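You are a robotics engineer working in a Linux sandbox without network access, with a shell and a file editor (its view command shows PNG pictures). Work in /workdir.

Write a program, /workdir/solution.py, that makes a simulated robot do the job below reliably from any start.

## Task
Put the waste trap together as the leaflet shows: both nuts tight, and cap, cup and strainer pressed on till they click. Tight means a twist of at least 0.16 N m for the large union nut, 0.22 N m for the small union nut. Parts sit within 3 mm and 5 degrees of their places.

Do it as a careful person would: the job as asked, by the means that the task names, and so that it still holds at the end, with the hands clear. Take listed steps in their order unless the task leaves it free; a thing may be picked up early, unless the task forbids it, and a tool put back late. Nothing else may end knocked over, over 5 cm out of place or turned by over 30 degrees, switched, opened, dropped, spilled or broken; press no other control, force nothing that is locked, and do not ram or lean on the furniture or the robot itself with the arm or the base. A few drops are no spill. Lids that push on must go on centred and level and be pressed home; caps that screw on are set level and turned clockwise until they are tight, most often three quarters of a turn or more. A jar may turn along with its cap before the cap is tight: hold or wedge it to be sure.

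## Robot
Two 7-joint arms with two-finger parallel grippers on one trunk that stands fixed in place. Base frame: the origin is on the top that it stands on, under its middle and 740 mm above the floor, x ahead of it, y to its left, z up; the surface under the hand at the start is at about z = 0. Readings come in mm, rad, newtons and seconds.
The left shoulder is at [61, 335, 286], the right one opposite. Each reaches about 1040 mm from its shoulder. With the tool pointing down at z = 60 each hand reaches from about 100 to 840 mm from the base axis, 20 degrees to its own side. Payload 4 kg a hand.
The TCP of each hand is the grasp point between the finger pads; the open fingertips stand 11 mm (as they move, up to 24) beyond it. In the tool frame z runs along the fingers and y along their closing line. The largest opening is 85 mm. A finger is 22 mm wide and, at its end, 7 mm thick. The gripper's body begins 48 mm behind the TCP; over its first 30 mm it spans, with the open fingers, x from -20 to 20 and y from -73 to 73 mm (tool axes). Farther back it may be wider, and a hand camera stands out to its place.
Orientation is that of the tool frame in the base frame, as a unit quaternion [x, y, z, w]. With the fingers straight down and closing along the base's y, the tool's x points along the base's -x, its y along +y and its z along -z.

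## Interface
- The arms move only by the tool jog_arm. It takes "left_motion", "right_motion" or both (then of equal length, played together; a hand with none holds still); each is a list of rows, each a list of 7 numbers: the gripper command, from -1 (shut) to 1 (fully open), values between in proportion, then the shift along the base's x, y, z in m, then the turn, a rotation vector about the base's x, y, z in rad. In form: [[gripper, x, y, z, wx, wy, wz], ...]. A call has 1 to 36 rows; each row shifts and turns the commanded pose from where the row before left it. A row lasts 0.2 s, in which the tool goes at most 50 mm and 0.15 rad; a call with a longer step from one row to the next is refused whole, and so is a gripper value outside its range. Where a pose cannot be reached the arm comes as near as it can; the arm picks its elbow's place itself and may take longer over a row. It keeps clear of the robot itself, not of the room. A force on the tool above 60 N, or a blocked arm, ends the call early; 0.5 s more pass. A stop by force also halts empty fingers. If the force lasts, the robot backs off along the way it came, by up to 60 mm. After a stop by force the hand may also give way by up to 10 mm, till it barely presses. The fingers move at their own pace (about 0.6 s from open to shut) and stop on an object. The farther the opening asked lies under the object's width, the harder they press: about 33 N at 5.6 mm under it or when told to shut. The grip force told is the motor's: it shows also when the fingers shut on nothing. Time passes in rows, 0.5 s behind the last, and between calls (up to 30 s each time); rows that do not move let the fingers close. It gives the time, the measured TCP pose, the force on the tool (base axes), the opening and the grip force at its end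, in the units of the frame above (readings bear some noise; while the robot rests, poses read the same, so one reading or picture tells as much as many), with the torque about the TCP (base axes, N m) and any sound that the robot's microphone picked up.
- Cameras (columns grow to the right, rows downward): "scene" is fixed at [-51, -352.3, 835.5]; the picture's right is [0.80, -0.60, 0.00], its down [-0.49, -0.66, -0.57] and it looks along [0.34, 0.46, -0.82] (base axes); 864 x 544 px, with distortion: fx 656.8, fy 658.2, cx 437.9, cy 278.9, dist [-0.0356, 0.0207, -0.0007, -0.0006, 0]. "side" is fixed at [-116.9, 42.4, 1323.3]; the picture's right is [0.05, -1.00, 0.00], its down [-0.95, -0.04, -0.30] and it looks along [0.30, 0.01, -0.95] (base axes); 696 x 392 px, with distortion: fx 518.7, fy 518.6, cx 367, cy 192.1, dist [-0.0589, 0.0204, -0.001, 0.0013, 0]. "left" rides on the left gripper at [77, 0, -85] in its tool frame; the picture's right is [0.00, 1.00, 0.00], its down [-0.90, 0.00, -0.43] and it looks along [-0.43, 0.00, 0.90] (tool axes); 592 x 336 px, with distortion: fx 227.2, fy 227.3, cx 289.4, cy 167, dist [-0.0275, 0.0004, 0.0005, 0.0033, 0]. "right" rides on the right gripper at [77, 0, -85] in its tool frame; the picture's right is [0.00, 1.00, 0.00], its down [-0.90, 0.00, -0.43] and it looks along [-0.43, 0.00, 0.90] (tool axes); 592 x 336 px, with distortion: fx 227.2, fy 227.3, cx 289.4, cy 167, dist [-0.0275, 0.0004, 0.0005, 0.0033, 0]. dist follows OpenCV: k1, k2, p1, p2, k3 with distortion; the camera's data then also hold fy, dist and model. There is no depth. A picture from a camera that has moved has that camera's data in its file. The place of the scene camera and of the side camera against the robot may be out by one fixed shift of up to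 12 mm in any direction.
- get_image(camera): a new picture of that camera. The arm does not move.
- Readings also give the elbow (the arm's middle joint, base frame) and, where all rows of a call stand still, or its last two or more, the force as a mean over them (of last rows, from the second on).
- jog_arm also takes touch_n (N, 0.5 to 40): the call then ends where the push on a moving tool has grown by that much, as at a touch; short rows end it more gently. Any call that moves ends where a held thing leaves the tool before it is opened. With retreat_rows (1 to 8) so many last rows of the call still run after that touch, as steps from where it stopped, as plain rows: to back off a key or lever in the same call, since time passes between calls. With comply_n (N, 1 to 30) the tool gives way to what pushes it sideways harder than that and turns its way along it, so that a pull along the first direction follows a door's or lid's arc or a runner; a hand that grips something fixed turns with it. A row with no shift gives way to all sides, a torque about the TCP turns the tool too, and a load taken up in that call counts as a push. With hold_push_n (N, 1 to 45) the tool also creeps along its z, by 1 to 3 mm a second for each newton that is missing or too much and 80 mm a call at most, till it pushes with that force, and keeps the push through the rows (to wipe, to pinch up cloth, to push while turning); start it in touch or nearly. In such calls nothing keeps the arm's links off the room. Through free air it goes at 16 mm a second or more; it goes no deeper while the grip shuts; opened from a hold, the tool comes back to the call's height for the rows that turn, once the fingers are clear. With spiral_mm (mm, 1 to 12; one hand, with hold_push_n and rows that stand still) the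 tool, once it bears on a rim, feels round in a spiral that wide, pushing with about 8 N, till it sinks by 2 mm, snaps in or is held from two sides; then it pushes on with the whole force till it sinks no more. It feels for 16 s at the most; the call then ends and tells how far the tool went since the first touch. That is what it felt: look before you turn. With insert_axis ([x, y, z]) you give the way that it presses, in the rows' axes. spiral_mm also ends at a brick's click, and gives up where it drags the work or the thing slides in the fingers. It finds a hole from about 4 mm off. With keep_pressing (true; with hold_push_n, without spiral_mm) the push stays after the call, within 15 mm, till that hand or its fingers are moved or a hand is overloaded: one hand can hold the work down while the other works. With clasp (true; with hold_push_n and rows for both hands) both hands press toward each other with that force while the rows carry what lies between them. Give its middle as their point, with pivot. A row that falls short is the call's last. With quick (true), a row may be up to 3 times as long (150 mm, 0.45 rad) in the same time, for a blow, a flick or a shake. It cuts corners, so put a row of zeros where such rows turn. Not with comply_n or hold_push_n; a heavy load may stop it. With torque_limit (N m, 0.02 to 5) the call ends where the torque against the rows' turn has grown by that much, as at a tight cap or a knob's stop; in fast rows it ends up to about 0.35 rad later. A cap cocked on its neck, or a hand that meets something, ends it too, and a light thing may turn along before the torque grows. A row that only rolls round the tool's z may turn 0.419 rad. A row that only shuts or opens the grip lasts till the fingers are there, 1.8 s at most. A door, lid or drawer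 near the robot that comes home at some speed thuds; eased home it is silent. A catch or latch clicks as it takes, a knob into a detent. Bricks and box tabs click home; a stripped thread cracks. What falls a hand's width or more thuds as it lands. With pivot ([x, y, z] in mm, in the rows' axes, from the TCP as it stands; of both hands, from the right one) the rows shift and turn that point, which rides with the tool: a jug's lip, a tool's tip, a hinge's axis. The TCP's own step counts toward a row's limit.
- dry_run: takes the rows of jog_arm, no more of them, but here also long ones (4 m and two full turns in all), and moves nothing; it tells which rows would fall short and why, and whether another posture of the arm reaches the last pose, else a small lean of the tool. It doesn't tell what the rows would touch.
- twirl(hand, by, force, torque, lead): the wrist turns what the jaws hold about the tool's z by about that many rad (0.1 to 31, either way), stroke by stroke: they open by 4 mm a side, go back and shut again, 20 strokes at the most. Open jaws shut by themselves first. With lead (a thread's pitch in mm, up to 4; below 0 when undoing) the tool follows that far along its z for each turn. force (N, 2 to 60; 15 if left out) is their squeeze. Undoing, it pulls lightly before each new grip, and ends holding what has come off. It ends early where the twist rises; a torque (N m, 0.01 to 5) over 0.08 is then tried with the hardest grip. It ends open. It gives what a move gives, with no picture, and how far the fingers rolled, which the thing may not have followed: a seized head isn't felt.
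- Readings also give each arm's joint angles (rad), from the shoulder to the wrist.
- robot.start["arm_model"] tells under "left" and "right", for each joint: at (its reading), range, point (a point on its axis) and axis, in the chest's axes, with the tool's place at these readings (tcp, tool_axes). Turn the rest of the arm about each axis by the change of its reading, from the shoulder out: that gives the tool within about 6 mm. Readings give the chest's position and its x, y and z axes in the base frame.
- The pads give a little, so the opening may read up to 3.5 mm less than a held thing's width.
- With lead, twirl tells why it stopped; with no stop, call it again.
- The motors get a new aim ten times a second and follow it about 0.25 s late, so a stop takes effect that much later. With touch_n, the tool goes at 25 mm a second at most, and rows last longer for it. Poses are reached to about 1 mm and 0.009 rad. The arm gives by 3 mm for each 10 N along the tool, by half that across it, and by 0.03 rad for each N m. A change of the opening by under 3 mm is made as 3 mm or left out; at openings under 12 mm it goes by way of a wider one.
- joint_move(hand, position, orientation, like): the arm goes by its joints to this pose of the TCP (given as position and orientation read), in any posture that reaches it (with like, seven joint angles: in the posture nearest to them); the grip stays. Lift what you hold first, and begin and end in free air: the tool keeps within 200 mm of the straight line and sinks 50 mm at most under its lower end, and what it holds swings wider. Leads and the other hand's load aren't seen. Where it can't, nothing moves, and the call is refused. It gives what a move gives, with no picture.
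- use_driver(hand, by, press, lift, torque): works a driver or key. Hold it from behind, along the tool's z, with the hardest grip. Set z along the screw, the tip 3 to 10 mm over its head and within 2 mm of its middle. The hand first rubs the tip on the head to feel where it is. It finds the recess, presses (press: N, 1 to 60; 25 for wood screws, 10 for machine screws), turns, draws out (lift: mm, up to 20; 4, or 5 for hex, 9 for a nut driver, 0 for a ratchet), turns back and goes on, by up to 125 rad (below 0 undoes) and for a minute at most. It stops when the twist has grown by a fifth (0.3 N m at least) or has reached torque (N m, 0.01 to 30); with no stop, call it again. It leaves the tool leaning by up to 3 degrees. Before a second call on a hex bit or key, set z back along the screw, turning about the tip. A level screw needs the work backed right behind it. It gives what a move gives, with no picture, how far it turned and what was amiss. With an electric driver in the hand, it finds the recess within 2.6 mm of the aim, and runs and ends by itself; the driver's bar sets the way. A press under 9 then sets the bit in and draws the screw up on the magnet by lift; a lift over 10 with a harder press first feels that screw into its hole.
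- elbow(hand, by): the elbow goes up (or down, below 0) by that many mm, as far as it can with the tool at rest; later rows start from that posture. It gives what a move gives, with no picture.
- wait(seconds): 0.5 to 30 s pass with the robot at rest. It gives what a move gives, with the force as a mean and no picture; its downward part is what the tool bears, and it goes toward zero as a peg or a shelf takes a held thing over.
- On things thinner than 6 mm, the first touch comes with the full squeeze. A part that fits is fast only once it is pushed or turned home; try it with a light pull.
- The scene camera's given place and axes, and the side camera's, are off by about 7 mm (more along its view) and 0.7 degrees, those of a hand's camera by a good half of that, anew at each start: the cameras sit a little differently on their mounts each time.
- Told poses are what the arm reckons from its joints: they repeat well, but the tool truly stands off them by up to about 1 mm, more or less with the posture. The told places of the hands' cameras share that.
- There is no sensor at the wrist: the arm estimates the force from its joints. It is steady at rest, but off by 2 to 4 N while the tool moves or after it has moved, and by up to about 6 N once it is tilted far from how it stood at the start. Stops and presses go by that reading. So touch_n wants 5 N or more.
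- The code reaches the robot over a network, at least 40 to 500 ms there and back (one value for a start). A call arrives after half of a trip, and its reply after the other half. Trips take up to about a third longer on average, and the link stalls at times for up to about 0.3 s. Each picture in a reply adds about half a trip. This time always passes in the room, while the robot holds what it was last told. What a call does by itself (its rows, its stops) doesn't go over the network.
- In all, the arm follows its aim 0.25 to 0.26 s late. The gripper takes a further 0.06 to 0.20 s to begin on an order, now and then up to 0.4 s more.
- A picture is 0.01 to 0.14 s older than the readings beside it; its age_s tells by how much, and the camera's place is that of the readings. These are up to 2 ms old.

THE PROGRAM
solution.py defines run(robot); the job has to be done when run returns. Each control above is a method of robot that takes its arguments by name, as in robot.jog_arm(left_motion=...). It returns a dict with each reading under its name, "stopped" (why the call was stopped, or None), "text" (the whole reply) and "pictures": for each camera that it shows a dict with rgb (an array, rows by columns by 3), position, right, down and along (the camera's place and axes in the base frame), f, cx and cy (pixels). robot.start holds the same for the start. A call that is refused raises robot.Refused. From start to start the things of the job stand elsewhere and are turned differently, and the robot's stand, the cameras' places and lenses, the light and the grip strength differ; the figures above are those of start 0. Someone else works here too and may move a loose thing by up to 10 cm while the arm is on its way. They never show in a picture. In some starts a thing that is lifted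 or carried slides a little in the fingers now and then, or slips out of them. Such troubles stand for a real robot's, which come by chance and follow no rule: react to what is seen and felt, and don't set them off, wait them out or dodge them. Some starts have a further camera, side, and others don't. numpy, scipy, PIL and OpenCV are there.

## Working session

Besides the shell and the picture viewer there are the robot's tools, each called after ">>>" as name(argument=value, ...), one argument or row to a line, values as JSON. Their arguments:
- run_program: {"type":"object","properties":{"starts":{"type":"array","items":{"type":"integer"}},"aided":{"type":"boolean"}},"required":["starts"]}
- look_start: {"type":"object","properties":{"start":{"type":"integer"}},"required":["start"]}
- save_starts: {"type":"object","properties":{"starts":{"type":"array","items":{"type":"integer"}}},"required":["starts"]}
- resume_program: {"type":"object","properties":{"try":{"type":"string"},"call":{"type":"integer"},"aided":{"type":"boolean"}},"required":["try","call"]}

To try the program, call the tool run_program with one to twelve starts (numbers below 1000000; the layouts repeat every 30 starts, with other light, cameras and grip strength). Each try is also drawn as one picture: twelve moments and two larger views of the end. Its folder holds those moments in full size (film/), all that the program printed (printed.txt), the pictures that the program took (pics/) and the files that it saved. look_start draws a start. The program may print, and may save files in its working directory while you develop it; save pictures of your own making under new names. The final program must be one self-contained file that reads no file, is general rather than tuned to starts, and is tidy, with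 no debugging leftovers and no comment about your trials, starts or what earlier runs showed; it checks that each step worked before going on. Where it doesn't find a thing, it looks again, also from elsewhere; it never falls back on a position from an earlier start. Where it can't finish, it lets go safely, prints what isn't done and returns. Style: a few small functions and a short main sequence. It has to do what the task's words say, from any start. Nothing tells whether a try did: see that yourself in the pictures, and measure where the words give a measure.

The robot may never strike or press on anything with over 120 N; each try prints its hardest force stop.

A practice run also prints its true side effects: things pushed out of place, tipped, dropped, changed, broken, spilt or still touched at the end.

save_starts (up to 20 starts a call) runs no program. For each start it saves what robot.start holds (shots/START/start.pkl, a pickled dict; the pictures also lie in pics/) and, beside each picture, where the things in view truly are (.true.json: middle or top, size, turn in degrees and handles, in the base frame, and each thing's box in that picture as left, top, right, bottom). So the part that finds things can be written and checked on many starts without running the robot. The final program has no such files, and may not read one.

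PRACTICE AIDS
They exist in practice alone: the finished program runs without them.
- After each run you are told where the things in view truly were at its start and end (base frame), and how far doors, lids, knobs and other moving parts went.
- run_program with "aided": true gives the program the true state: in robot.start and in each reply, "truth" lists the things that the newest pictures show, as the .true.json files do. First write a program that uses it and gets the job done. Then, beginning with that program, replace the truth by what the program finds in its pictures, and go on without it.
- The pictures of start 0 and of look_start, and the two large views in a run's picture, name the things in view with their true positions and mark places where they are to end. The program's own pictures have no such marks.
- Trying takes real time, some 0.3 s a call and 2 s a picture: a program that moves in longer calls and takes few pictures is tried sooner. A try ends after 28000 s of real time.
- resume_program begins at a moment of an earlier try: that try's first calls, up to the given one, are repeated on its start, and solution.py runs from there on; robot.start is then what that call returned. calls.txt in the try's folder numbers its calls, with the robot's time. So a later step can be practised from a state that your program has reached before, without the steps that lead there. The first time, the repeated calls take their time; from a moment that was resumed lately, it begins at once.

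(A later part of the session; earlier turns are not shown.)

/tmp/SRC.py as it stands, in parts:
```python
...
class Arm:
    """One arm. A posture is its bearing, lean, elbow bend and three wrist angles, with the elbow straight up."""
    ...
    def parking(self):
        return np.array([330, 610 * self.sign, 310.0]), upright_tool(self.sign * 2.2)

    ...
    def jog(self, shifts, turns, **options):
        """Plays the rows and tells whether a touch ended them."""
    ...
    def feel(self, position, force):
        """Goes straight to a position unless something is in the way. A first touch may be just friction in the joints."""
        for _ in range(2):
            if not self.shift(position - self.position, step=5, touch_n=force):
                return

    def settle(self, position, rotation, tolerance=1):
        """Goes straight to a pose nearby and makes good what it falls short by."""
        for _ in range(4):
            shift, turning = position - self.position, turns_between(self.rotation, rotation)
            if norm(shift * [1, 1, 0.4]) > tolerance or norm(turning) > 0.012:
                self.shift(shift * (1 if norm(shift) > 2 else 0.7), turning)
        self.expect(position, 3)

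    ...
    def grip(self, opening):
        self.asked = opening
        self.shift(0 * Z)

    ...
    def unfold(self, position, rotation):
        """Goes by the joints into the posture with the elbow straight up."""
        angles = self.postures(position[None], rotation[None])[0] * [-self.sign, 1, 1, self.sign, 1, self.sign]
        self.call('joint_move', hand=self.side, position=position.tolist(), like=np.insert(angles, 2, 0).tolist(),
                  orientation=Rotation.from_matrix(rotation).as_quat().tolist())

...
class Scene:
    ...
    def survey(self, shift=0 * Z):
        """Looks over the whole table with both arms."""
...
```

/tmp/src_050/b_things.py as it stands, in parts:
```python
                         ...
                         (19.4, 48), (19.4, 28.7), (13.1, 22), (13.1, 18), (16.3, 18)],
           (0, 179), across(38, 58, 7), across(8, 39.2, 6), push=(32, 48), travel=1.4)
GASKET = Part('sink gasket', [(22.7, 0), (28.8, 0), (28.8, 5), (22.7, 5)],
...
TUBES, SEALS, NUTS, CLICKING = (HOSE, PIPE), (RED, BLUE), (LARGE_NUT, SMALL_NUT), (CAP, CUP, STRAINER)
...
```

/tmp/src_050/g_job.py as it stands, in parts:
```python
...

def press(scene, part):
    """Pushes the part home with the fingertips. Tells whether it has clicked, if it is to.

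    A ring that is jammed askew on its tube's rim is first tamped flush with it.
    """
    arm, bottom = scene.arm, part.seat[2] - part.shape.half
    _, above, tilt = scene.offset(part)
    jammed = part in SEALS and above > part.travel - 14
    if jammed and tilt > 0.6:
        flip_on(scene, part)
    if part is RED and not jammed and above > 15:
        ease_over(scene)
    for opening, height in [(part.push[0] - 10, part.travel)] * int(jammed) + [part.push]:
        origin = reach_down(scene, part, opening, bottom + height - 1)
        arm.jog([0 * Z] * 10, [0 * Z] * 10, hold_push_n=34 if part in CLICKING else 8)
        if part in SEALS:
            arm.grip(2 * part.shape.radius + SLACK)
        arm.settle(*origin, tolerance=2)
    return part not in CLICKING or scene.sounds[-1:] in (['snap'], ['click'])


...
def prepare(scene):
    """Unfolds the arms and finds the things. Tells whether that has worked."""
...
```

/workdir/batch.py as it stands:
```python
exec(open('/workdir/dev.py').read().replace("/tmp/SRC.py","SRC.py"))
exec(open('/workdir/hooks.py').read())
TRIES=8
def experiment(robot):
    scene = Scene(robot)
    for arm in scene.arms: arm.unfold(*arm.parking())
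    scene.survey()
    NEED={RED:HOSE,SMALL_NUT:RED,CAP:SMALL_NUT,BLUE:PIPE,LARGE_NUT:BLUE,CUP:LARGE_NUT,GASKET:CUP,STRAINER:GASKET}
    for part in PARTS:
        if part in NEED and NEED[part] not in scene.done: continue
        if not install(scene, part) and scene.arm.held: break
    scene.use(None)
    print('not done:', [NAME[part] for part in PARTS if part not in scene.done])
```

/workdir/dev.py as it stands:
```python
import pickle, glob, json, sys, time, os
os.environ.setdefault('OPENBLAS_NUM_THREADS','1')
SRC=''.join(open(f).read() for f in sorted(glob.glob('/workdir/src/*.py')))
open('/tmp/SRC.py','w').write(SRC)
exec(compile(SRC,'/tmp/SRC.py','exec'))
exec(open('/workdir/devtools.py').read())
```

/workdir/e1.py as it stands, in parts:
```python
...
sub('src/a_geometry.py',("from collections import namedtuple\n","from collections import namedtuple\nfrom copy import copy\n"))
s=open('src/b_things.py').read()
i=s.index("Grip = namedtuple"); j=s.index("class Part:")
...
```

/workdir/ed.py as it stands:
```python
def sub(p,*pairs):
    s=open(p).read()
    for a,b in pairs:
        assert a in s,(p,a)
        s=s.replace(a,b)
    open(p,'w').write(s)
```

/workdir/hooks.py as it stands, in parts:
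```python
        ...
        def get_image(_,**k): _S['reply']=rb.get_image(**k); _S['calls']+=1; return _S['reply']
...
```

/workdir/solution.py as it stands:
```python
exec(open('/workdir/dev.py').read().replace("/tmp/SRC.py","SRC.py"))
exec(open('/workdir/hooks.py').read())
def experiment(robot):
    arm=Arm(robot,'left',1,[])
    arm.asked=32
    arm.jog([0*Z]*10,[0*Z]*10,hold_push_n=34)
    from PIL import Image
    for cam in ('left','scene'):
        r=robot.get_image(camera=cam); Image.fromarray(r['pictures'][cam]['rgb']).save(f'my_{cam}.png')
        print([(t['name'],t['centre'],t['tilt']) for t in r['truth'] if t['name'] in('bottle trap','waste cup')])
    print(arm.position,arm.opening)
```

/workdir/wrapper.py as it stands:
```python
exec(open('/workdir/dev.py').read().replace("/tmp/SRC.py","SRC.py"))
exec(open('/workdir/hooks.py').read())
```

```bash
cd /workdir; cp wrapper.py solution.py; cat >> solution.py <<'E'
def experiment(robot):
    arm=Arm(robot,'left',1,[])
    arm.asked=32; P0,R0=arm.position.copy(),arm.rotation.copy()
    def tr():
        r=robot.get_image(camera='scene'); return [(t['centre'],t['tilt']) for t in r['truth'] if t['name'] in('waste cup',)]
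    for f in 10,14,18,22,26:
        arm.jog([0*Z]*5,[0*Z]*5,hold_push_n=f); print(f,arm.position,arm.opening,_S['reply']['left_ft_force'],arm.sounds)
        if arm.sounds: break
    arm.settle(P0+10*Z,R0,2)
    for w in 32,38,44:
      for off in (0,0),(0,2),(0,-2),(0,3.5),(0,-3.5),(3,0):
        c=np.array(tr()[0][0]); arm.grip(w)
        P=np.r_[c[:2]+(P0[:2]-[251.3,78.6]),P0[2]+8]+R0[:,:2]@off
        arm.settle(P,R0); arm.feel(P-10*Z,6)
        arm.jog([0*Z]*10,[0*Z]*10,hold_push_n=34); print(w,off,((arm.position-P)@R0).round(1),arm.opening,arm.squeeze,(np.array(_S['reply']['left_ft_force'])@R0).round(),tr())
        arm.settle(P,R0,2)
E
```

```text
(no output)
```

>>> resume_program(
  try="052_start241",
  call=258,
  aided=true,
)

```text
start 241: the program ran to its end; ended at 851 s after 155 calls; force stops 0; side effects: none; picture: runs/058_start241/film.png
truly, at the start (base frame, mm): bottle trap middle [257.0, 34.0, 61.0], turned -84.0 degrees; tail pipe middle [398.0, 129.0, 51.0], turned 76.0 degrees; hose tail middle [428.0, -139.0, 47.0], turned -144.0 degrees; large sealing ring middle [313.0, 218.0, 13.0], turned -87.0 degrees; small sealing ring middle [295.0, -229.0, 10.0], turned 3.0 degrees; sink gasket middle [275.0, 291.0, 19.0], turned -87.0 degrees; large union nut middle [238.0, 215.0, 22.0], turned -87.0 degrees; small union nut middle [210.0, -152.0, 22.0], turned 69.0 degrees; blanking cap middle [331.0, -118.0, 17.0], turned 62.0 degrees; waste cup middle [361.0, 328.0, 32.0], turned 105.0 degrees; sink strainer middle [472.0, -221.0, 23.0], turned 0.0 degrees; waste trap leaflet middle [615.0, 30.0, 133.0], turned -90.0 degrees; green work board middle [326.0, 59.0, 12.0], turned -87.0 degrees
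truly, at the end (base frame, mm): bottle trap middle [259.0, 38.0, 61.0], turned -84.0 degrees; tail pipe middle [254.0, 83.0, 131.0], turned 92.0 degrees; hose tail middle [264.0, -16.0, 127.0], turned -113.0 degrees; sink gasket middle [277.0, 295.0, 19.0], turned -87.0 degrees; large union nut middle [254.0, 83.0, 113.0], turned -84.0 degrees; small union nut middle [264.0, -17.0, 112.0], turned 70.0 degrees; blanking cap middle [264.0, -17.0, 160.0], turned 62.0 degrees; waste cup middle [254.0, 84.0, 179.0], turned 62.0 degrees; sink strainer middle [472.0, -219.0, 23.0], turned -3.0 degrees; green work board middle [328.0, 63.0, 12.0], turned -87.0 degrees; waste trap leaflet middle [615.0, 30.0, 133.0], turned -90.0 degrees
10 [250.2  77.7 227.8] 32.5 [0.1, 0.4, 9.7] []
14 [250.4  77.6 227.7] 32.5 [-0.3, 0.1, 14.2] []
18 [250.4  77.4 227.6] 32.9 [0.2, 0.5, 18.2] []
22 [250.1  77.6 226.5] 32.9 [-2.3, 0.6, 20.5] ['snap']
32 (0, 0) [-0.3  0.1  9.7] 34.1 6.2 [ -6.  -2. -35.] [([252.0, 79.0, 179.0], 0)]
32 (0, 2) [ 0.3  0.6 10.2] 34.1 7.1 [ -6.  -3. -34.] [([252.0, 79.0, 179.0], 0)]
32 (0, -2) [ 0.2  0.3 10. ] 33.5 5.5 [ -6.  -2. -34.] [([252.0, 79.0, 179.0], 0)]
32 (0, 3.5) [ 1.3 11.6 17.4] 37.2 12.2 [ -3.  17. -30.] [([252.0, 79.0, 179.0], 0)]
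32 (0, -3.5) [0.2 0.8 9.8] 32.9 5.8 [ -7.  -4. -35.] [([253.0, 84.0, 179.0], 0)]
32 (3, 0) [-0.2  1.3  9.9] 32.9 6.2 [ -7.  -3. -33.] [([253.0, 83.0, 179.0], 0)]
38 (0, 0) [ 1.2  0.3 11.3] 40.9 10.1 [ -6.  -3. -35.] [([254.0, 83.0, 179.0], 0)]
38 (0, 2) [ 0.4 -1.1 11.9] 40.9 10.2 [ -6.  -5. -34.] [([254.0, 83.0, 179.0], 0)]
38 (0, -2) [-0.2  1.  10.6] 39.7 7.1 [ -6.  -2. -33.] [([254.0, 83.0, 179.0], 0)]
38 (0, 3.5) [ 0.2 -1.7 12. ] 40.3 8.9 [ -4.  -8. -34.] [([254.0, 83.0, 179.0], 0)]
38 (0, -3.5) [ 0.3  2.1 11.1] 40.9 8.0 [ -6.  -2. -34.] [([254.0, 83.0, 179.0], 0)]
38 (3, 0) [ 0.2  0.2 11.2] 40.0 8.2 [ -6.  -4. -33.] [([254.0, 83.0, 179.0], 0)]
44 (0, 0) [ 0.7 -0.  14.2] 45.9 8.4 [ -5.  -3. -33.] [([254.0, 83.0, 179.0], 0)]
44 (0, 2) [ 0.6 -2.8 13.4] 47.1 11.4 [ -4.  -9. -34.] [([254.0, 83.0, 179.0], 0)]
44 (0, -2) [-0.1  1.4 14. ] 45.9 7.5 [ -5.  -2. -35.] [([254.0, 83.0, 179.0], 0)]
44 (0, 3.5) [ 0.8 -2.8 13.5] 47.1 12.2 [ -3.  -9. -34.] [([254.0, 84.0, 179.0], 0)]
44 (0, -3.5) [ 0.4  3.8 13.9] 47.7 12.8 [ -6.   2. -34.] [([254.0, 84.0, 179.0], 0)]
44 (3, 0) [ 0.9  1.1 14.4] 46.5 10.1 [ -5.  -7. -34.] [([254.0, 84.0, 179.0], 0)]
sim 851.2 real 466 cpu 4 views 0
```

```bash
cd /workdir; python - <<'E'
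from ed import sub
sub('src/b_things.py',('push=(32, 48)','push=(38, 48)'))
sub('src/g_job.py',
('''def press(scene, part):''','''def clicked(scene):
    return scene.sounds[-1:] in (['snap'], ['click'])


def press(scene, part):'''),
('''        arm.jog([0 * Z] * 10, [0 * Z] * 10, hold_push_n=34 if part in CLICKING else 8)
''','''        arm.jog([0 * Z] * 10, [0 * Z] * 10, hold_push_n=26 if part in CLICKING else 8)
        if part in CLICKING and not clicked(scene):
            arm.jog([0 * Z] * 10, [0 * Z] * 10, hold_push_n=34)
'''),
("return part not in CLICKING or scene.sounds[-1:] in (['snap'], ['click'])","return part not in CLICKING or clicked(scene)"))
sub('batch.py',('''    for arm in scene.arms: arm.unfold(*arm.parking())
    scene.survey()
''','''    if not prepare(scene): return print('no first look')
'''),('TRIES=8\n',''))
E
cp batch.py solution.py; rm -rf /tmp/src_059; cp -r src /tmp/src_059; python -c "import dev"
```

```text
(no output)
```

>>> run_program(
  starts=[262,284,286,289,291,292,294,296,273,279,283,299],
  aided=true,
)

```text
start 262: the program ran to its end; ended at 940 s after 343 calls; force stops 0; side effects: none; picture: runs/059_start262/film.png
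truly, at the start (base frame, mm): bottle trap middle [339.0, 45.0, 61.0], turned -89.0 degrees; tail pipe middle [443.0, 83.0, 51.0], turned 96.0 degrees; hose tail middle [417.0, -147.0, 47.0], turned 57.0 degrees; large sealing ring middle [358.0, 184.0, 13.0], turned 105.0 degrees; small sealing ring middle [246.0, -79.0, 13.0], turned 7.0 degrees; sink gasket middle [293.0, 279.0, 19.0], turned -89.0 degrees; large union nut middle [255.0, 203.0, 22.0], turned -89.0 degrees; small union nut middle [234.0, -158.0, 22.0], turned 28.0 degrees; blanking cap middle [472.0, -236.0, 13.0], turned 108.0 degrees; waste cup middle [396.0, 304.0, 32.0], turned 79.0 degrees; sink strainer middle [381.0, -244.0, 24.0], turned 24.0 degrees; waste trap leaflet middle [611.0, 14.0, 133.0], turned -90.0 degrees; green work board middle [338.0, 45.0, 12.0], turned -89.0 degrees
truly, at the end (base frame, mm): bottle trap middle [339.0, 46.0, 61.0], turned -89.0 degrees; tail pipe middle [338.0, 90.0, 131.0], turned 109.0 degrees; hose tail middle [340.0, -10.0, 127.0], turned 88.0 degrees; large sealing ring middle [338.0, 90.0, 118.0], turned 77.0 degrees; small sealing ring middle [339.0, -10.0, 117.0], turned 17.0 degrees; sink gasket middle [337.0, 91.0, 203.0], turned -103.0 degrees; large union nut middle [337.0, 91.0, 113.0], turned -104.0 degrees; small union nut middle [339.0, -9.0, 112.0], turned 34.0 degrees; blanking cap middle [339.0, -9.0, 160.0], turned 170.0 degrees; waste cup middle [337.0, 91.0, 179.0], turned 93.0 degrees; sink strainer middle [337.0, 91.0, 209.0], turned 129.0 degrees; tea towel middle [549.0, 704.0, 19.0], its own corners [[548.0, 824.0, 1.0], [502.0, 732.0, 1.0], [586.0, 577.0, 1.0], [499.0, 652.0, 21.0]], 20% lying open
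not done: []
sim 939.7 real 1993 cpu 117 views 97

start 284: the program ran to its end; ended at 841 s after 333 calls; force stops 0; side effects: none; picture: runs/059_start284/film.png
truly, at the start (base frame, mm): bottle trap middle [322.0, -1.0, 61.0], turned 176.0 degrees; tail pipe middle [465.0, -9.0, 51.0], turned -105.0 degrees; hose tail middle [469.0, 49.0, 47.0], turned 147.0 degrees; large sealing ring middle [313.0, 135.0, 13.0], turned 38.0 degrees; small sealing ring middle [365.0, -185.0, 13.0], turned -128.0 degrees; sink gasket middle [305.0, 265.0, 19.0], turned -90.0 degrees; large union nut middle [221.0, 228.0, 22.0], turned -81.0 degrees; small union nut middle [282.0, -174.0, 22.0], turned -79.0 degrees; blanking cap middle [345.0, -263.0, 9.0], turned 178.0 degrees; waste cup middle [384.0, 285.0, 32.0], turned -172.0 degrees; sink strainer middle [425.0, -267.0, 23.0], turned -113.0 degrees; waste trap leaflet middle [615.0, 30.0, 133.0], turned -90.0 degrees; green work board middle [345.0, 30.0, 12.0], turned -90.0 degrees
truly, at the end (base frame, mm): bottle trap middle [322.0, -1.0, 61.0], turned 176.0 degrees; tail pipe middle [367.0, -4.0, 131.0], turned -90.0 degrees; hose tail middle [267.0, 4.0, 127.0], turned 162.0 degrees; small sealing ring middle [267.0, 4.0, 117.0], turned -108.0 degrees; sink gasket middle [367.0, -3.0, 203.0], turned -107.0 degrees; large union nut middle [367.0, -3.0, 113.0], turned -95.0 degrees; small union nut middle [267.0, 4.0, 112.0], turned -73.0 degrees; blanking cap middle [267.0, 4.0, 160.0], turned 178.0 degrees; waste cup middle [367.0, -3.0, 179.0], turned 143.0 degrees; sink strainer middle [367.0, -3.0, 209.0], turned -35.0 degrees; tea towel middle [550.0, 704.0, 19.0], its own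 corners [[548.0, 824.0, 1.0], [502.0, 732.0, 1.0], [587.0, 577.0, 1.0], [499.0, 652.0, 21.0]], 20% lying open
not done: []
sim 841.3 real 1735 cpu 102 views 93

start 286: the program ran to its end; ended at 841 s after 327 calls; force stops 0; side effects: none; picture: runs/059_start286/film.png
truly, at the start (base frame, mm): bottle trap middle [389.0, -24.0, 61.0], turned 2.0 degrees; tail pipe middle [415.0, 190.0, 51.0], turned -90.0 degrees; hose tail middle [491.0, -146.0, 39.0], turned -46.0 degrees; large sealing ring middle [262.0, 174.0, 13.0], turned 136.0 degrees; small sealing ring middle [463.0, -223.0, 13.0], turned 8.0 degrees; sink gasket middle [305.0, 265.0, 19.0], turned -90.0 degrees; large union nut middle [349.0, 109.0, 22.0], turned -41.0 degrees; small union nut middle [265.0, -130.0, 22.0], turned -90.0 degrees; blanking cap middle [285.0, -188.0, 17.0], turned -101.0 degrees; waste cup middle [471.0, 271.0, 32.0], turned 167.0 degrees; sink strainer middle [395.0, -262.0, 24.0], turned -17.0 degrees; waste trap leaflet middle [615.0, 42.0, 133.0], turned -90.0 degrees; green work board middle [345.0, 30.0, 12.0], turned -90.0 degrees
truly, at the end (base frame, mm): bottle trap middle [389.0, -24.0, 61.0], turned 2.0 degrees; tail pipe middle [344.0, -26.0, 131.0], turned -105.0 degrees; hose tail middle [444.0, -23.0, 127.0], turned -31.0 degrees; large sealing ring middle [344.0, -26.0, 118.0], turned 97.0 degrees; small sealing ring middle [444.0, -23.0, 117.0], turned 12.0 degrees; sink gasket middle [344.0, -26.0, 203.0], turned -105.0 degrees; large union nut middle [344.0, -26.0, 113.0], turned -56.0 degrees; small union nut middle [444.0, -23.0, 112.0], turned -72.0 degrees; blanking cap middle [444.0, -23.0, 160.0], turned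 -71.0 degrees; waste cup middle [344.0, -26.0, 179.0], turned 122.0 degrees; sink strainer middle [344.0, -26.0, 209.0], turned 74.0 degrees; tea towel middle [550.0, 704.0, 19.0], its own corners [[548.0, 824.0, 1.0], [502.0, 732.0, 1.0], [587.0, 577.0, 1.0], [499.0, 652.0, 21.0]], 20% lying open
not done: []
sim 840.8 real 1815 cpu 109 views 93

start 289: the program ran to its end; ended at 966 s after 335 calls; force stops 0; side effects: none; picture: runs/059_start289/film.png
truly, at the start (base frame, mm): bottle trap middle [349.0, -44.0, 61.0], turned -89.0 degrees; tail pipe middle [401.0, 160.0, 51.0], turned 7.0 degrees; hose tail middle [474.0, -29.0, 47.0], turned -130.0 degrees; large sealing ring middle [340.0, 116.0, 13.0], turned -89.0 degrees; small sealing ring middle [338.0, -223.0, 13.0], turned -44.0 degrees; sink gasket middle [304.0, 190.0, 19.0], turned -89.0 degrees; large union nut middle [265.0, 115.0, 22.0], turned -89.0 degrees; small union nut middle [223.0, -186.0, 22.0], turned 104.0 degrees; blanking cap middle [480.0, -303.0, 17.0], turned -157.0 degrees; waste cup middle [447.0, 235.0, 32.0], turned -34.0 degrees; sink strainer middle [327.0, -299.0, 27.0], turned 172.0 degrees; waste trap leaflet middle [615.0, -20.0, 133.0], turned -90.0 degrees; green work board middle [348.0, -44.0, 12.0], turned -89.0 degrees
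truly, at the end (base frame, mm): bottle trap middle [348.0, -44.0, 61.0], turned -89.0 degrees; tail pipe middle [347.0, 1.0, 131.0], turned 6.0 degrees; hose tail middle [348.0, -99.0, 127.0], turned -132.0 degrees; large sealing ring middle [347.0, 1.0, 118.0], turned -108.0 degrees; small sealing ring middle [348.0, -99.0, 117.0], turned -45.0 degrees; sink gasket middle [347.0, 1.0, 203.0], turned -102.0 degrees; large union nut middle [347.0, 1.0, 113.0], turned -105.0 degrees; small union nut middle [348.0, -99.0, 112.0], turned 106.0 degrees; blanking cap middle [348.0, -99.0, 160.0], turned -127.0 degrees; waste cup middle [347.0, 1.0, 179.0], turned -35.0 degrees; sink strainer middle [347.0, 1.0, 209.0], turned -174.0 degrees; tea towel middle [549.0, 654.0, 19.0], its own corners [[548.0, 774.0, 1.0], [502.0, 682.0, 1.0], [586.0, 527.0, 1.0], [499.0, 602.0, 21.0]], 20% lying open
small sealing ring: it slipped out of the fingers
not done: []
sim 966.1 real 1944 cpu 120 views 99

start 291: the program ran to its end; ended at 817 s after 326 calls; force stops 0; side effects: none; picture: runs/059_start291/film.png
truly, at the start (base frame, mm): bottle trap middle [361.0, 48.0, 61.0], turned 86.0 degrees; tail pipe middle [393.0, -105.0, 51.0], turned 80.0 degrees; hose tail middle [467.0, 9.0, 47.0], turned -129.0 degrees; large sealing ring middle [295.0, 193.0, 13.0], turned -8.0 degrees; small sealing ring middle [380.0, -269.0, 5.0], turned 93.0 degrees; sink gasket middle [301.0, 268.0, 19.0], turned -89.0 degrees; large union nut middle [202.0, 227.0, 20.0], turned -125.0 degrees; small union nut middle [257.0, -107.0, 22.0], turned -135.0 degrees; blanking cap middle [245.0, -181.0, 17.0], turned -30.0 degrees; waste cup middle [420.0, 302.0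, 32.0], turned 101.0 degrees; sink strainer middle [390.0, -199.0, 27.0], turned -171.0 degrees; waste trap leaflet middle [616.0, 28.0, 133.0], turned -90.0 degrees; green work board middle [345.0, 34.0, 12.0], turned -89.0 degrees
truly, at the end (base frame, mm): bottle trap middle [362.0, 48.0, 61.0], turned 86.0 degrees; tail pipe middle [360.0, 3.0, 131.0], turned 95.0 degrees; hose tail middle [367.0, 103.0, 127.0], turned -113.0 degrees; large sealing ring middle [360.0, 3.0, 118.0], turned -12.0 degrees; small sealing ring middle [366.0, 103.0, 117.0], turned 156.0 degrees; sink gasket middle [360.0, 3.0, 203.0], turned -107.0 degrees; large union nut middle [360.0, 3.0, 113.0], turned -154.0 degrees; small union nut middle [366.0, 103.0, 112.0], turned 154.0 degrees; blanking cap middle [366.0, 103.0, 160.0], turned 1.0 degrees; waste cup middle [360.0, 3.0, 179.0], turned 55.0 degrees; sink strainer middle [360.0, 3.0, 209.0], turned -141.0 degrees; tea towel middle [549.0, 704.0, 19.0], its own corners [[548.0, 824.0, 1.0], [502.0, 732.0, 1.0], [586.0, 577.0, 1.0], [499.0, 652.0, 21.0]], 20% lying open
not done: []
sim 817.0 real 1837 cpu 114 views 93

start 292: the program ran to its end; ended at 1358 s after 606 calls; force stops 0; side effects: none; picture: runs/059_start292/film.png
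truly, at the start (base frame, mm): bottle trap middle [339.0, 45.0, 61.0], turned -89.0 degrees; tail pipe middle [443.0, 83.0, 51.0], turned 96.0 degrees; hose tail middle [417.0, -147.0, 47.0], turned 57.0 degrees; large sealing ring middle [358.0, 184.0, 13.0], turned 105.0 degrees; small sealing ring middle [246.0, -79.0, 13.0], turned 7.0 degrees; sink gasket middle [293.0, 279.0, 19.0], turned -89.0 degrees; large union nut middle [255.0, 203.0, 22.0], turned -89.0 degrees; small union nut middle [234.0, -158.0, 22.0], turned 28.0 degrees; blanking cap middle [472.0, -236.0, 13.0], turned 108.0 degrees; waste cup middle [396.0, 304.0, 32.0], turned 79.0 degrees; sink strainer middle [381.0, -244.0, 24.0], turned 24.0 degrees; waste trap leaflet middle [611.0, 14.0, 133.0], turned -90.0 degrees; green work board middle [338.0, 45.0, 12.0], turned -89.0 degrees
truly, at the end (base frame, mm): bottle trap middle [340.0, 45.0, 61.0], turned -89.0 degrees; tail pipe middle [338.0, 90.0, 131.0], turned 110.0 degrees; hose tail middle [340.0, -10.0, 127.0], turned 89.0 degrees; large sealing ring middle [338.0, 90.0, 118.0], turned 65.0 degrees; small sealing ring middle [341.0, -10.0, 117.0], turned 21.0 degrees; sink gasket middle [231.0, 418.0, 3.0], turned -131.0 degrees; large union nut middle [338.0, 90.0, 113.0], turned -104.0 degrees; small union nut middle [340.0, -10.0, 112.0], turned 34.0 degrees; blanking cap middle [340.0, -10.0, 160.0], turned -175.0 degrees; waste cup middle [338.0, 90.0, 179.0], turned 88.0 degrees; sink strainer middle [381.0, -245.0, 24.0], turned 24.0 degrees
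sink gasket: it slipped out of the fingers
sink gasket: it is nowhere to be seen
sink gasket: it is nowhere to be seen
sink gasket: it is nowhere to be seen
sink gasket: it is nowhere to be seen
sink gasket: it is nowhere to be seen
sink gasket: it is nowhere to be seen
sink gasket: it is nowhere to be seen
sink gasket: it is nowhere to be seen
sink gasket: it is nowhere to be seen
not done: ['gasket', 'strainer']
sim 1358.0 real 2498 cpu 202 views 225

start 294: the program ran to its end; ended at 918 s after 363 calls; force stops 0; side effects: none; picture: runs/059_start294/film.png
truly, at the start (base frame, mm): bottle trap middle [222.0, 91.0, 61.0], turned -146.0 degrees; tail pipe middle [415.0, 209.0, 51.0], turned 59.0 degrees; hose tail middle [439.0, 158.0, 39.0], turned -119.0 degrees; large sealing ring middle [290.0, 240.0, 13.0], turned -90.0 degrees; small sealing ring middle [377.0, -176.0, 13.0], turned 160.0 degrees; sink gasket middle [255.0, 315.0, 19.0], turned -90.0 degrees; large union nut middle [215.0, 240.0, 22.0], turned -90.0 degrees; small union nut middle [436.0, -180.0, 19.0], turned -88.0 degrees; blanking cap middle [281.0, -218.0, 9.0], turned -25.0 degrees; waste cup middle [382.0, 358.0, 32.0], turned 168.0 degrees; sink strainer middle [224.0, -133.0, 27.0], turned 107.0 degrees; waste trap leaflet middle [565.0, 80.0, 133.0], turned -90.0 degrees; green work board middle [295.0, 80.0, 12.0], turned -90.0 degrees
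truly, at the end (base frame, mm): bottle trap middle [222.0, 91.0, 61.0], turned -146.0 degrees; tail pipe middle [258.0, 118.0, 131.0], turned 55.0 degrees; hose tail middle [176.0, 61.0, 127.0], turned -75.0 degrees; large sealing ring middle [258.0, 118.0, 118.0], turned -89.0 degrees; small sealing ring middle [176.0, 61.0, 117.0], turned 18.0 degrees; sink gasket middle [258.0, 117.0, 203.0], turned -92.0 degrees; large union nut middle [258.0, 117.0, 113.0], turned -104.0 degrees; small union nut middle [175.0, 61.0, 112.0], turned -59.0 degrees; blanking cap middle [175.0, 61.0, 160.0], turned -24.0 degrees; waste cup middle [258.0, 117.0, 179.0], turned 109.0 degrees; sink strainer middle [258.0, 117.0, 209.0], turned 142.0 degrees; tea towel middle [499.0, 754.0, 19.0], its own corners [[497.0, 874.0, 1.0], [452.0, 782.0, 1.0], [536.0, 627.0, 1.0], [449.0, 702.0, 21.0]], 20% lying open
not done: []
sim 918.1 real 1905 cpu 115 views 103

start 296: the program ran to its end; ended at 877 s after 344 calls; force stops 0; side effects: none; picture: runs/059_start296/film.png
truly, at the start (base frame, mm): bottle trap middle [194.0, 81.0, 61.0], turned -136.0 degrees; tail pipe middle [370.0, 268.0, 51.0], turned 8.0 degrees; hose tail middle [409.0, 11.0, 47.0], turned 72.0 degrees; large sealing ring middle [290.0, 240.0, 13.0], turned -90.0 degrees; small sealing ring middle [398.0, -219.0, 5.0], turned -81.0 degrees; sink gasket middle [255.0, 315.0, 19.0], turned -90.0 degrees; large union nut middle [215.0, 240.0, 22.0], turned -90.0 degrees; small union nut middle [233.0, -151.0, 22.0], turned 128.0 degrees; blanking cap middle [435.0, -169.0, 13.0], turned 169.0 degrees; waste cup middle [382.0, 339.0, 32.0], turned -60.0 degrees; sink strainer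 middle [355.0, -155.0, 27.0], turned -90.0 degrees; waste trap leaflet middle [565.0, 80.0, 133.0], turned -90.0 degrees; green work board middle [295.0, 80.0, 12.0], turned -90.0 degrees
truly, at the end (base frame, mm): bottle trap middle [193.0, 82.0, 61.0], turned -137.0 degrees; tail pipe middle [225.0, 113.0, 131.0], turned 5.0 degrees; hose tail middle [152.0, 45.0, 127.0], turned -47.0 degrees; large sealing ring middle [226.0, 112.0, 118.0], turned -85.0 degrees; small sealing ring middle [152.0, 44.0, 117.0], turned -115.0 degrees; sink gasket middle [225.0, 113.0, 203.0], turned -108.0 degrees; large union nut middle [225.0, 113.0, 113.0], turned -91.0 degrees; small union nut middle [151.0, 45.0, 112.0], turned 103.0 degrees; blanking cap middle [151.0, 45.0, 160.0], turned -173.0 degrees; waste cup middle [225.0, 113.0, 179.0], turned -14.0 degrees; sink strainer middle [225.0, 113.0, 209.0], turned -44.0 degrees; tea towel middle [499.0, 754.0, 19.0], its own corners [[497.0, 874.0, 1.0], [452.0, 782.0, 1.0], [536.0, 627.0, 1.0], [449.0, 702.0, 21.0]], 20% lying open
not done: []
sim 876.9 real 1884 cpu 115 views 96

start 273: the program ran to its end; ended at 1362 s after 566 calls; force stops 0; side effects: none; picture: runs/059_start273/film.png
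truly, at the start (base frame, mm): bottle trap middle [224.0, 108.0, 59.0], turned -176.0 degrees; tail pipe middle [399.0, 145.0, 51.0], turned -123.0 degrees; hose tail middle [463.0, -56.0, 34.0], turned -178.0 degrees; large sealing ring middle [251.0, -75.0, 13.0], turned -38.0 degrees; small sealing ring middle [350.0, -141.0, 13.0], turned -33.0 degrees; sink gasket middle [255.0, 315.0, 19.0], turned -90.0 degrees; large union nut middle [215.0, 240.0, 22.0], turned -90.0 degrees; small union nut middle [159.0, -120.0, 20.0], turned 106.0 degrees; blanking cap middle [236.0, -136.0, 17.0], turned -124.0 degrees; waste cup middle [404.0, 320.0, 32.0], turned -113.0 degrees; sink strainer middle [393.0, -219.0, 19.0], turned 95.0 degrees; waste trap leaflet middle [565.0, 5.0, 133.0], turned -90.0 degrees; green work board middle [295.0, 80.0, 12.0], turned -90.0 degrees
truly, at the end (base frame, mm): bottle trap middle [222.0, 114.0, 59.0], turned 179.0 degrees; tail pipe middle [266.0, 114.0, 130.0], turned -130.0 degrees; hose tail middle [166.0, 115.0, 124.0], turned -18.0 degrees; large sealing ring middle [266.0, 114.0, 117.0], turned -26.0 degrees; small sealing ring middle [167.0, 115.0, 115.0], turned -37.0 degrees; sink gasket middle [264.0, 114.0, 202.0], turned -108.0 degrees; large union nut middle [266.0, 114.0, 112.0], turned -109.0 degrees; small union nut middle [103.0, -37.0, 14.0], turned 90.0 degrees; blanking cap middle [236.0, -136.0, 17.0], turned -124.0 degrees; waste cup middle [264.0, 114.0, 178.0], turned -158.0 degrees; sink strainer middle [264.0, 114.0, 208.0], turned 135.0 degrees; tea towel middle [499.0, 754.0, 19.0], its own corners [[497.0, 874.0, 1.0], [452.0, 782.0, 1.0], [536.0, 627.0, 1.0], [449.0, 702.0, 21.0]], 20% lying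 open
small union nut: it does not lie as it was seen
small union nut: the left arm fell short of its goal
small union nut: it is nowhere to be seen
small union nut: it is nowhere to be seen
small union nut: it is nowhere to be seen
small union nut: it is nowhere to be seen
small union nut: it is nowhere to be seen
small union nut: it is nowhere to be seen
small union nut: the fingers find no room round it
small union nut: it is nowhere to be seen
not done: ['snut', 'cap']
sim 1361.5 real 2444 cpu 269 views 205

start 279: the program ran to its end; ended at 840 s after 321 calls; force stops 0; side effects: none; picture: runs/059_start279/film.png
truly, at the start (base frame, mm): bottle trap middle [271.0, 101.0, 61.0], turned 2.0 degrees; tail pipe middle [424.0, 251.0, 51.0], turned 20.0 degrees; hose tail middle [419.0, 112.0, 47.0], turned -177.0 degrees; large sealing ring middle [294.0, 216.0, 13.0], turned 164.0 degrees; small sealing ring middle [265.0, -46.0, 13.0], turned -84.0 degrees; sink gasket middle [255.0, 315.0, 19.0], turned -90.0 degrees; large union nut middle [180.0, 276.0, 22.0], turned -90.0 degrees; small union nut middle [324.0, -68.0, 22.0], turned -83.0 degrees; blanking cap middle [365.0, -165.0, 17.0], turned 13.0 degrees; waste cup middle [365.0, 392.0, 26.0], turned -178.0 degrees; sink strainer middle [295.0, -219.0, 23.0], turned -81.0 degrees; waste trap leaflet middle [565.0, 80.0, 133.0], turned -90.0 degrees; green work board middle [295.0, 80.0, 12.0], turned -90.0 degrees
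truly, at the end (base frame, mm): bottle trap middle [270.0, 98.0, 61.0], turned 0.0 degrees; tail pipe middle [225.0, 97.0, 131.0], turned 32.0 degrees; hose tail middle [324.0, 97.0, 127.0], turned -165.0 degrees; large sealing ring middle [225.0, 98.0, 118.0], turned 165.0 degrees; small sealing ring middle [324.0, 98.0, 117.0], turned -54.0 degrees; sink gasket middle [224.0, 97.0, 203.0], turned -90.0 degrees; large union nut middle [225.0, 97.0, 113.0], turned -120.0 degrees; small union nut middle [325.0, 97.0, 112.0], turned -97.0 degrees; blanking cap middle [325.0, 97.0, 160.0], turned 42.0 degrees; waste cup middle [225.0, 97.0, 179.0], turned -14.0 degrees; sink strainer middle [225.0, 97.0, 209.0], turned -64.0 degrees; tea towel middle [500.0, 754.0, 19.0], its own corners [[498.0, 874.0, 1.0], [452.0, 782.0, 1.0], [537.0, 627.0, 1.0], [449.0, 702.0, 21.0]], 20% lying open
not done: []
sim 839.6 real 1815 cpu 109 views 92

start 283: the program ran to its end; ended at 933 s after 378 calls; force stops 0; side effects: none; picture: runs/059_start283/film.png
truly, at the start (base frame, mm): bottle trap middle [286.0, 114.0, 61.0], turned -15.0 degrees; tail pipe middle [505.0, 170.0, 39.0], turned 72.0 degrees; hose tail middle [389.0, -60.0, 47.0], turned 127.0 degrees; large sealing ring middle [373.0, 334.0, 13.0], turned 54.0 degrees; small sealing ring middle [290.0, -131.0, 13.0], turned -32.0 degrees; sink gasket middle [300.0, 319.0, 19.0], turned -90.0 degrees; large union nut middle [261.0, 244.0, 22.0], turned -90.0 degrees; small union nut middle [308.0, -219.0, 14.0], turned -67.0 degrees; blanking cap middle [244.0, -57.0, 17.0], turned -60.0 degrees; waste cup middle [496.0, 366.0, 26.0], turned -90.0 degrees; sink strainer middle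 [432.0, -158.0, 27.0], turned -123.0 degrees; waste trap leaflet middle [615.0, 80.0, 133.0], turned -90.0 degrees; green work board middle [342.0, 84.0, 12.0], turned -90.0 degrees
truly, at the end (base frame, mm): bottle trap middle [286.0, 114.0, 61.0], turned -15.0 degrees; tail pipe middle [242.0, 125.0, 131.0], turned 47.0 degrees; hose tail middle [339.0, 98.0, 127.0], turned 142.0 degrees; large sealing ring middle [242.0, 125.0, 117.0], turned -1.0 degrees; small sealing ring middle [338.0, 98.0, 118.0], turned 8.0 degrees; sink gasket middle [242.0, 125.0, 203.0], turned -93.0 degrees; large union nut middle [242.0, 125.0, 113.0], turned -87.0 degrees; small union nut middle [339.0, 98.0, 112.0], turned -22.0 degrees; blanking cap middle [339.0, 98.0, 160.0], turned -30.0 degrees; waste cup middle [242.0, 125.0, 179.0], turned -118.0 degrees; sink strainer middle [242.0, 125.0, 208.0], turned -74.0 degrees; tea towel middle [549.0, 754.0, 19.0], its own corners [[547.0, 874.0, 1.0], [502.0, 782.0, 1.0], [586.0, 627.0, 1.0], [499.0, 702.0, 21.0]], 20% lying open
small union nut: it slipped out of the fingers
not done: []
sim 932.9 real 1905 cpu 127 views 109

start 299: the program ran to its end; ended at 943 s after 339 calls; force stops 0; side effects: none; picture: runs/059_start299/film.png
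truly, at the start (base frame, mm): bottle trap middle [346.0, 30.0, 61.0], turned -90.0 degrees; tail pipe middle [507.0, -82.0, 40.0], turned -36.0 degrees; hose tail middle [456.0, 41.0, 47.0], turned 49.0 degrees; large sealing ring middle [340.0, 190.0, 13.0], turned -90.0 degrees; small sealing ring middle [250.0, -50.0, 13.0], turned -173.0 degrees; sink gasket middle [305.0, 265.0, 19.0], turned -90.0 degrees; large union nut middle [265.0, 190.0, 22.0], turned -90.0 degrees; small union nut middle [233.0, -176.0, 22.0], turned -47.0 degrees; blanking cap middle [252.0, 96.0, 17.0], turned 18.0 degrees; waste cup middle [423.0, 327.0, 28.0], turned 69.0 degrees; sink strainer middle [380.0, -234.0, 27.0], turned 118.0 degrees; waste trap leaflet middle [615.0, 30.0, 133.0], turned -90.0 degrees; green work board middle [345.0, 30.0, 12.0], turned -90.0 degrees
truly, at the end (base frame, mm): bottle trap middle [344.0, 30.0, 61.0], turned -93.0 degrees; tail pipe middle [345.0, 75.0, 131.0], turned -28.0 degrees; hose tail middle [340.0, -25.0, 127.0], turned 45.0 degrees; large sealing ring middle [345.0, 75.0, 118.0], turned -122.0 degrees; small sealing ring middle [340.0, -25.0, 117.0], turned -152.0 degrees; sink gasket middle [346.0, 75.0, 203.0], turned -103.0 degrees; large union nut middle [345.0, 75.0, 113.0], turned -108.0 degrees; small union nut middle [339.0, -25.0, 112.0], turned -43.0 degrees; blanking cap middle [339.0, -25.0, 160.0], turned -12.0 degrees; waste cup middle [345.0, 75.0, 179.0], turned -7.0 degrees; sink strainer middle [345.0, 75.0, 209.0], turned 150.0 degrees; tea towel middle [549.0, 704.0, 19.0], its own corners [[548.0, 824.0, 1.0], [502.0, 732.0, 1.0], [586.0, 577.0, 1.0], [499.0, 652.0, 21.0]], 20% lying open
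not done: []
sim 942.5 real 1894 cpu 107 views 95
```

```bash
cd /workdir; ./lgp 059_start292 gasket 400 200 | grep -v -E '^ *[0-9.]+ (refine|\. )' | head -60; ./lgp 059_start292 gasket 400 200 | grep -B6 -A3 'slipped' | head -20
```

```text
 685.9 > install gasket [call 277]
 685.9 < offset (193.41, -184.00, 0.00)
 685.9 < engaged False
 685.9 > advance gasket True [call 277]
 685.9 > pick_up gasket [call 277]
 685.9 < plan_grasp G(right [270. 272.7 42.7] slant 0 open 25 span 9 h 2 cost 3.3 [ 1.24 1.05 1. 0. 1.09 -0.59])
 689.2 view 80 ([293.0, 279.0, 19.0], 0) T[338.2, 90. , 0. ] -89.0
 693.4 view 81 ([293.0, 279.0, 19.0], 0) T[338.2, 90. , 0. ] -89.0
 693.4 > confirm gasket [call 281]
 693.4 < agreement 0.65
 693.4 < plan_grasp G(right [286.8 256. 42.7] slant 0 open 25 span 9 h 2 cost 3.3 [ 1.2 1.02 1.06 -0. 1.06 1.47])
 695.9 view 82 ([293.0, 279.0, 19.0], 0) T[338.2, 90. , 0. ] -89.0
 695.9 > confirm gasket [call 283]
 695.9 < agreement 0.56
 704.1 > put_on gasket [call 287]
 704.1 > line_up gasket [ 0.9 -0.5 0. -0.5 -0.9 0. 0. 0. -1. ] [call 287]
 707.2 view 83 ([317.0, 102.0, 228.0], 1) T[338.2, 90. , 0. ] -89.0
 707.2 > track_trap [call 289]
 707.2 > track_top cup [call 289]
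 708.8 ! line_up it slipped out of the fingers
 708.8 ! put_on it slipped out of the fingers
 708.8 ! advance it slipped out of the fingers
 708.8 > recover gasket [call 290]
 711.6 > inspect gasket [call 292]
 713.1 view 84 ([231.0, 418.0, 3.0], 0) T[338.2, 90. , 0. ] -89.0
 718.0 view 85 ([231.0, 418.0, 3.0], 0) T[338.2, 90. , 0. ] -89.0
 723.0 view 86 ([231.0, 418.0, 3.0], 0) T[338.2, 90. , 0. ] -89.0
 723.0 > track_trap [call 298]
 723.0 > search [325.4 70.5 248.7] [call 298]
 726.0 view 87 ([231.0, 418.0, 3.0], 0) T[338.2, 90. , 0. ] -89.0
 729.4 view 88 ([231.0, 418.0, 3.0], 0) T[338.2, 90. , 0. ] -89.0
 737.4 view 89 ([231.0, 418.0, 3.0], 0) T[338.2, 90. , 0. ] -89.0
 739.9 view 90 ([231.0, 418.0, 3.0], 0) T[338.2, 90. , 0. ] -89.0
 747.2 view 91 ([231.0, 418.0, 3.0], 0) T[338.2, 90. , 0. ] -89.0
 753.5 view 92 ([231.0, 418.0, 3.0], 0) T[338.2, 90. , 0. ] -89.0
 753.5 > track_trap [call 310]
 753.5 < find_parts {}
 753.5 > survey [-1.3 3.2 56.3] [call 310]
 758.8 view 93 ([231.0, 418.0, 3.0], 0) T[338.2, 90. , 0. ] -89.0
 761.5 view 94 ([231.0, 418.0, 3.0], 0) T[338.2, 90. , 0. ] -89.0
 764.4 view 95 ([231.0, 418.0, 3.0], 0) T[338.2, 90. , 0. ] -89.0
 767.7 view 96 ([231.0, 418.0, 3.0], 0) T[338.2, 90. , 0. ] -89.0
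 769.8 view 97 ([231.0, 418.0, 3.0], 0) T[338.2, 90. , 0. ] -89.0
 772.9 view 98 ([231.0, 418.0, 3.0], 0) T[338.2, 90. , 0. ] -89.0
 784.8 view 99 ([231.0, 418.0, 3.0], 0) T[338.2, 90. , 0. ] -89.0
 787.5 view 100 ([231.0, 418.0, 3.0], 0) T[338.2, 90. , 0. ] -89.0
 790.5 view 101 ([231.0, 418.0, 3.0], 0) T[338.2, 90. , 0. ] -89.0
 793.6 view 102 ([231.0, 418.0, 3.0], 0) T[338.2, 90. , 0. ] -89.0
 795.7 view 103 ([231.0, 418.0, 3.0], 0) T[338.2, 90. , 0. ] -89.0
 798.6 view 104 ([231.0, 418.0, 3.0], 0) T[338.2, 90. , 0. ] -89.0
 798.6 > track_trap [call 336]
 798.6 < find_parts {strainer:<[ 381.7 -244.1 21.6] t20.7>}
 798.6 > recover gasket [call 336]
 808.7 > inspect gasket [call 338]
 812.5 view 105 ([231.0, 418.0, 3.0], 0) T[338.2, 90. , 0. ] -89.0
 815.2 view 106 ([231.0, 418.0, 3.0], 0) T[338.2, 90. , 0. ] -89.0
 820.2 view 107 ([231.0, 418.0, 3.0], 0) T[338.2, 90. , 0. ] -89.0
 820.2 > track_trap [call 344]
 820.2 > survey [-20.6 73. 4.6] [call 344]
 824.5 view 108 ([231.0, 418.0, 3.0], 0) T[338.2, 90. , 0. ] -89.0
 707.2 refine v[83] solids 1 <[316.8 103.2 228.8] t3.2> d[0.7 0.5 1.2] rot[ 2.5 1.7 -0. ] q 0.48 
 707.2 > track_trap [call 289]
 707.2 refine v[83] solids 15 <[338.2 91. 0. ] t0.0> d[0.2 0.2 0. ] rot[0. 0. 0.3] q 0.45 
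 707.2 > track_top cup [call 289]
 707.2 refine v[83] solids 1 <[337.9 91. 179. ] t0.0> d[-0.2 -0. 0. ] rot[0. 0. 0.] q 0.42 
 708.8 . r [325.4 70.5 248.7] f [-0.8 0.9 0.7] mz -0.08 w 0.0 27.6 ['heard: thud', 'row 2: the held thing left the tool; SYNC']
 708.8 ! line_up it slipped out of the fingers
 708.8 ! put_on it slipped out of the fingers
 708.8 ! advance it slipped out of the fingers
 708.8 > recover gasket [call 290]
 709.8 . r [325.4 70.5 248.7] f [-0.8 0.9 0.6] mz -0.08 w 9.9 0.2 
 711.6 . r [324.8 72. 279.3] f [ 0.3 0.2 -0.1] mz -0.05 w 9.9 0.0 
```

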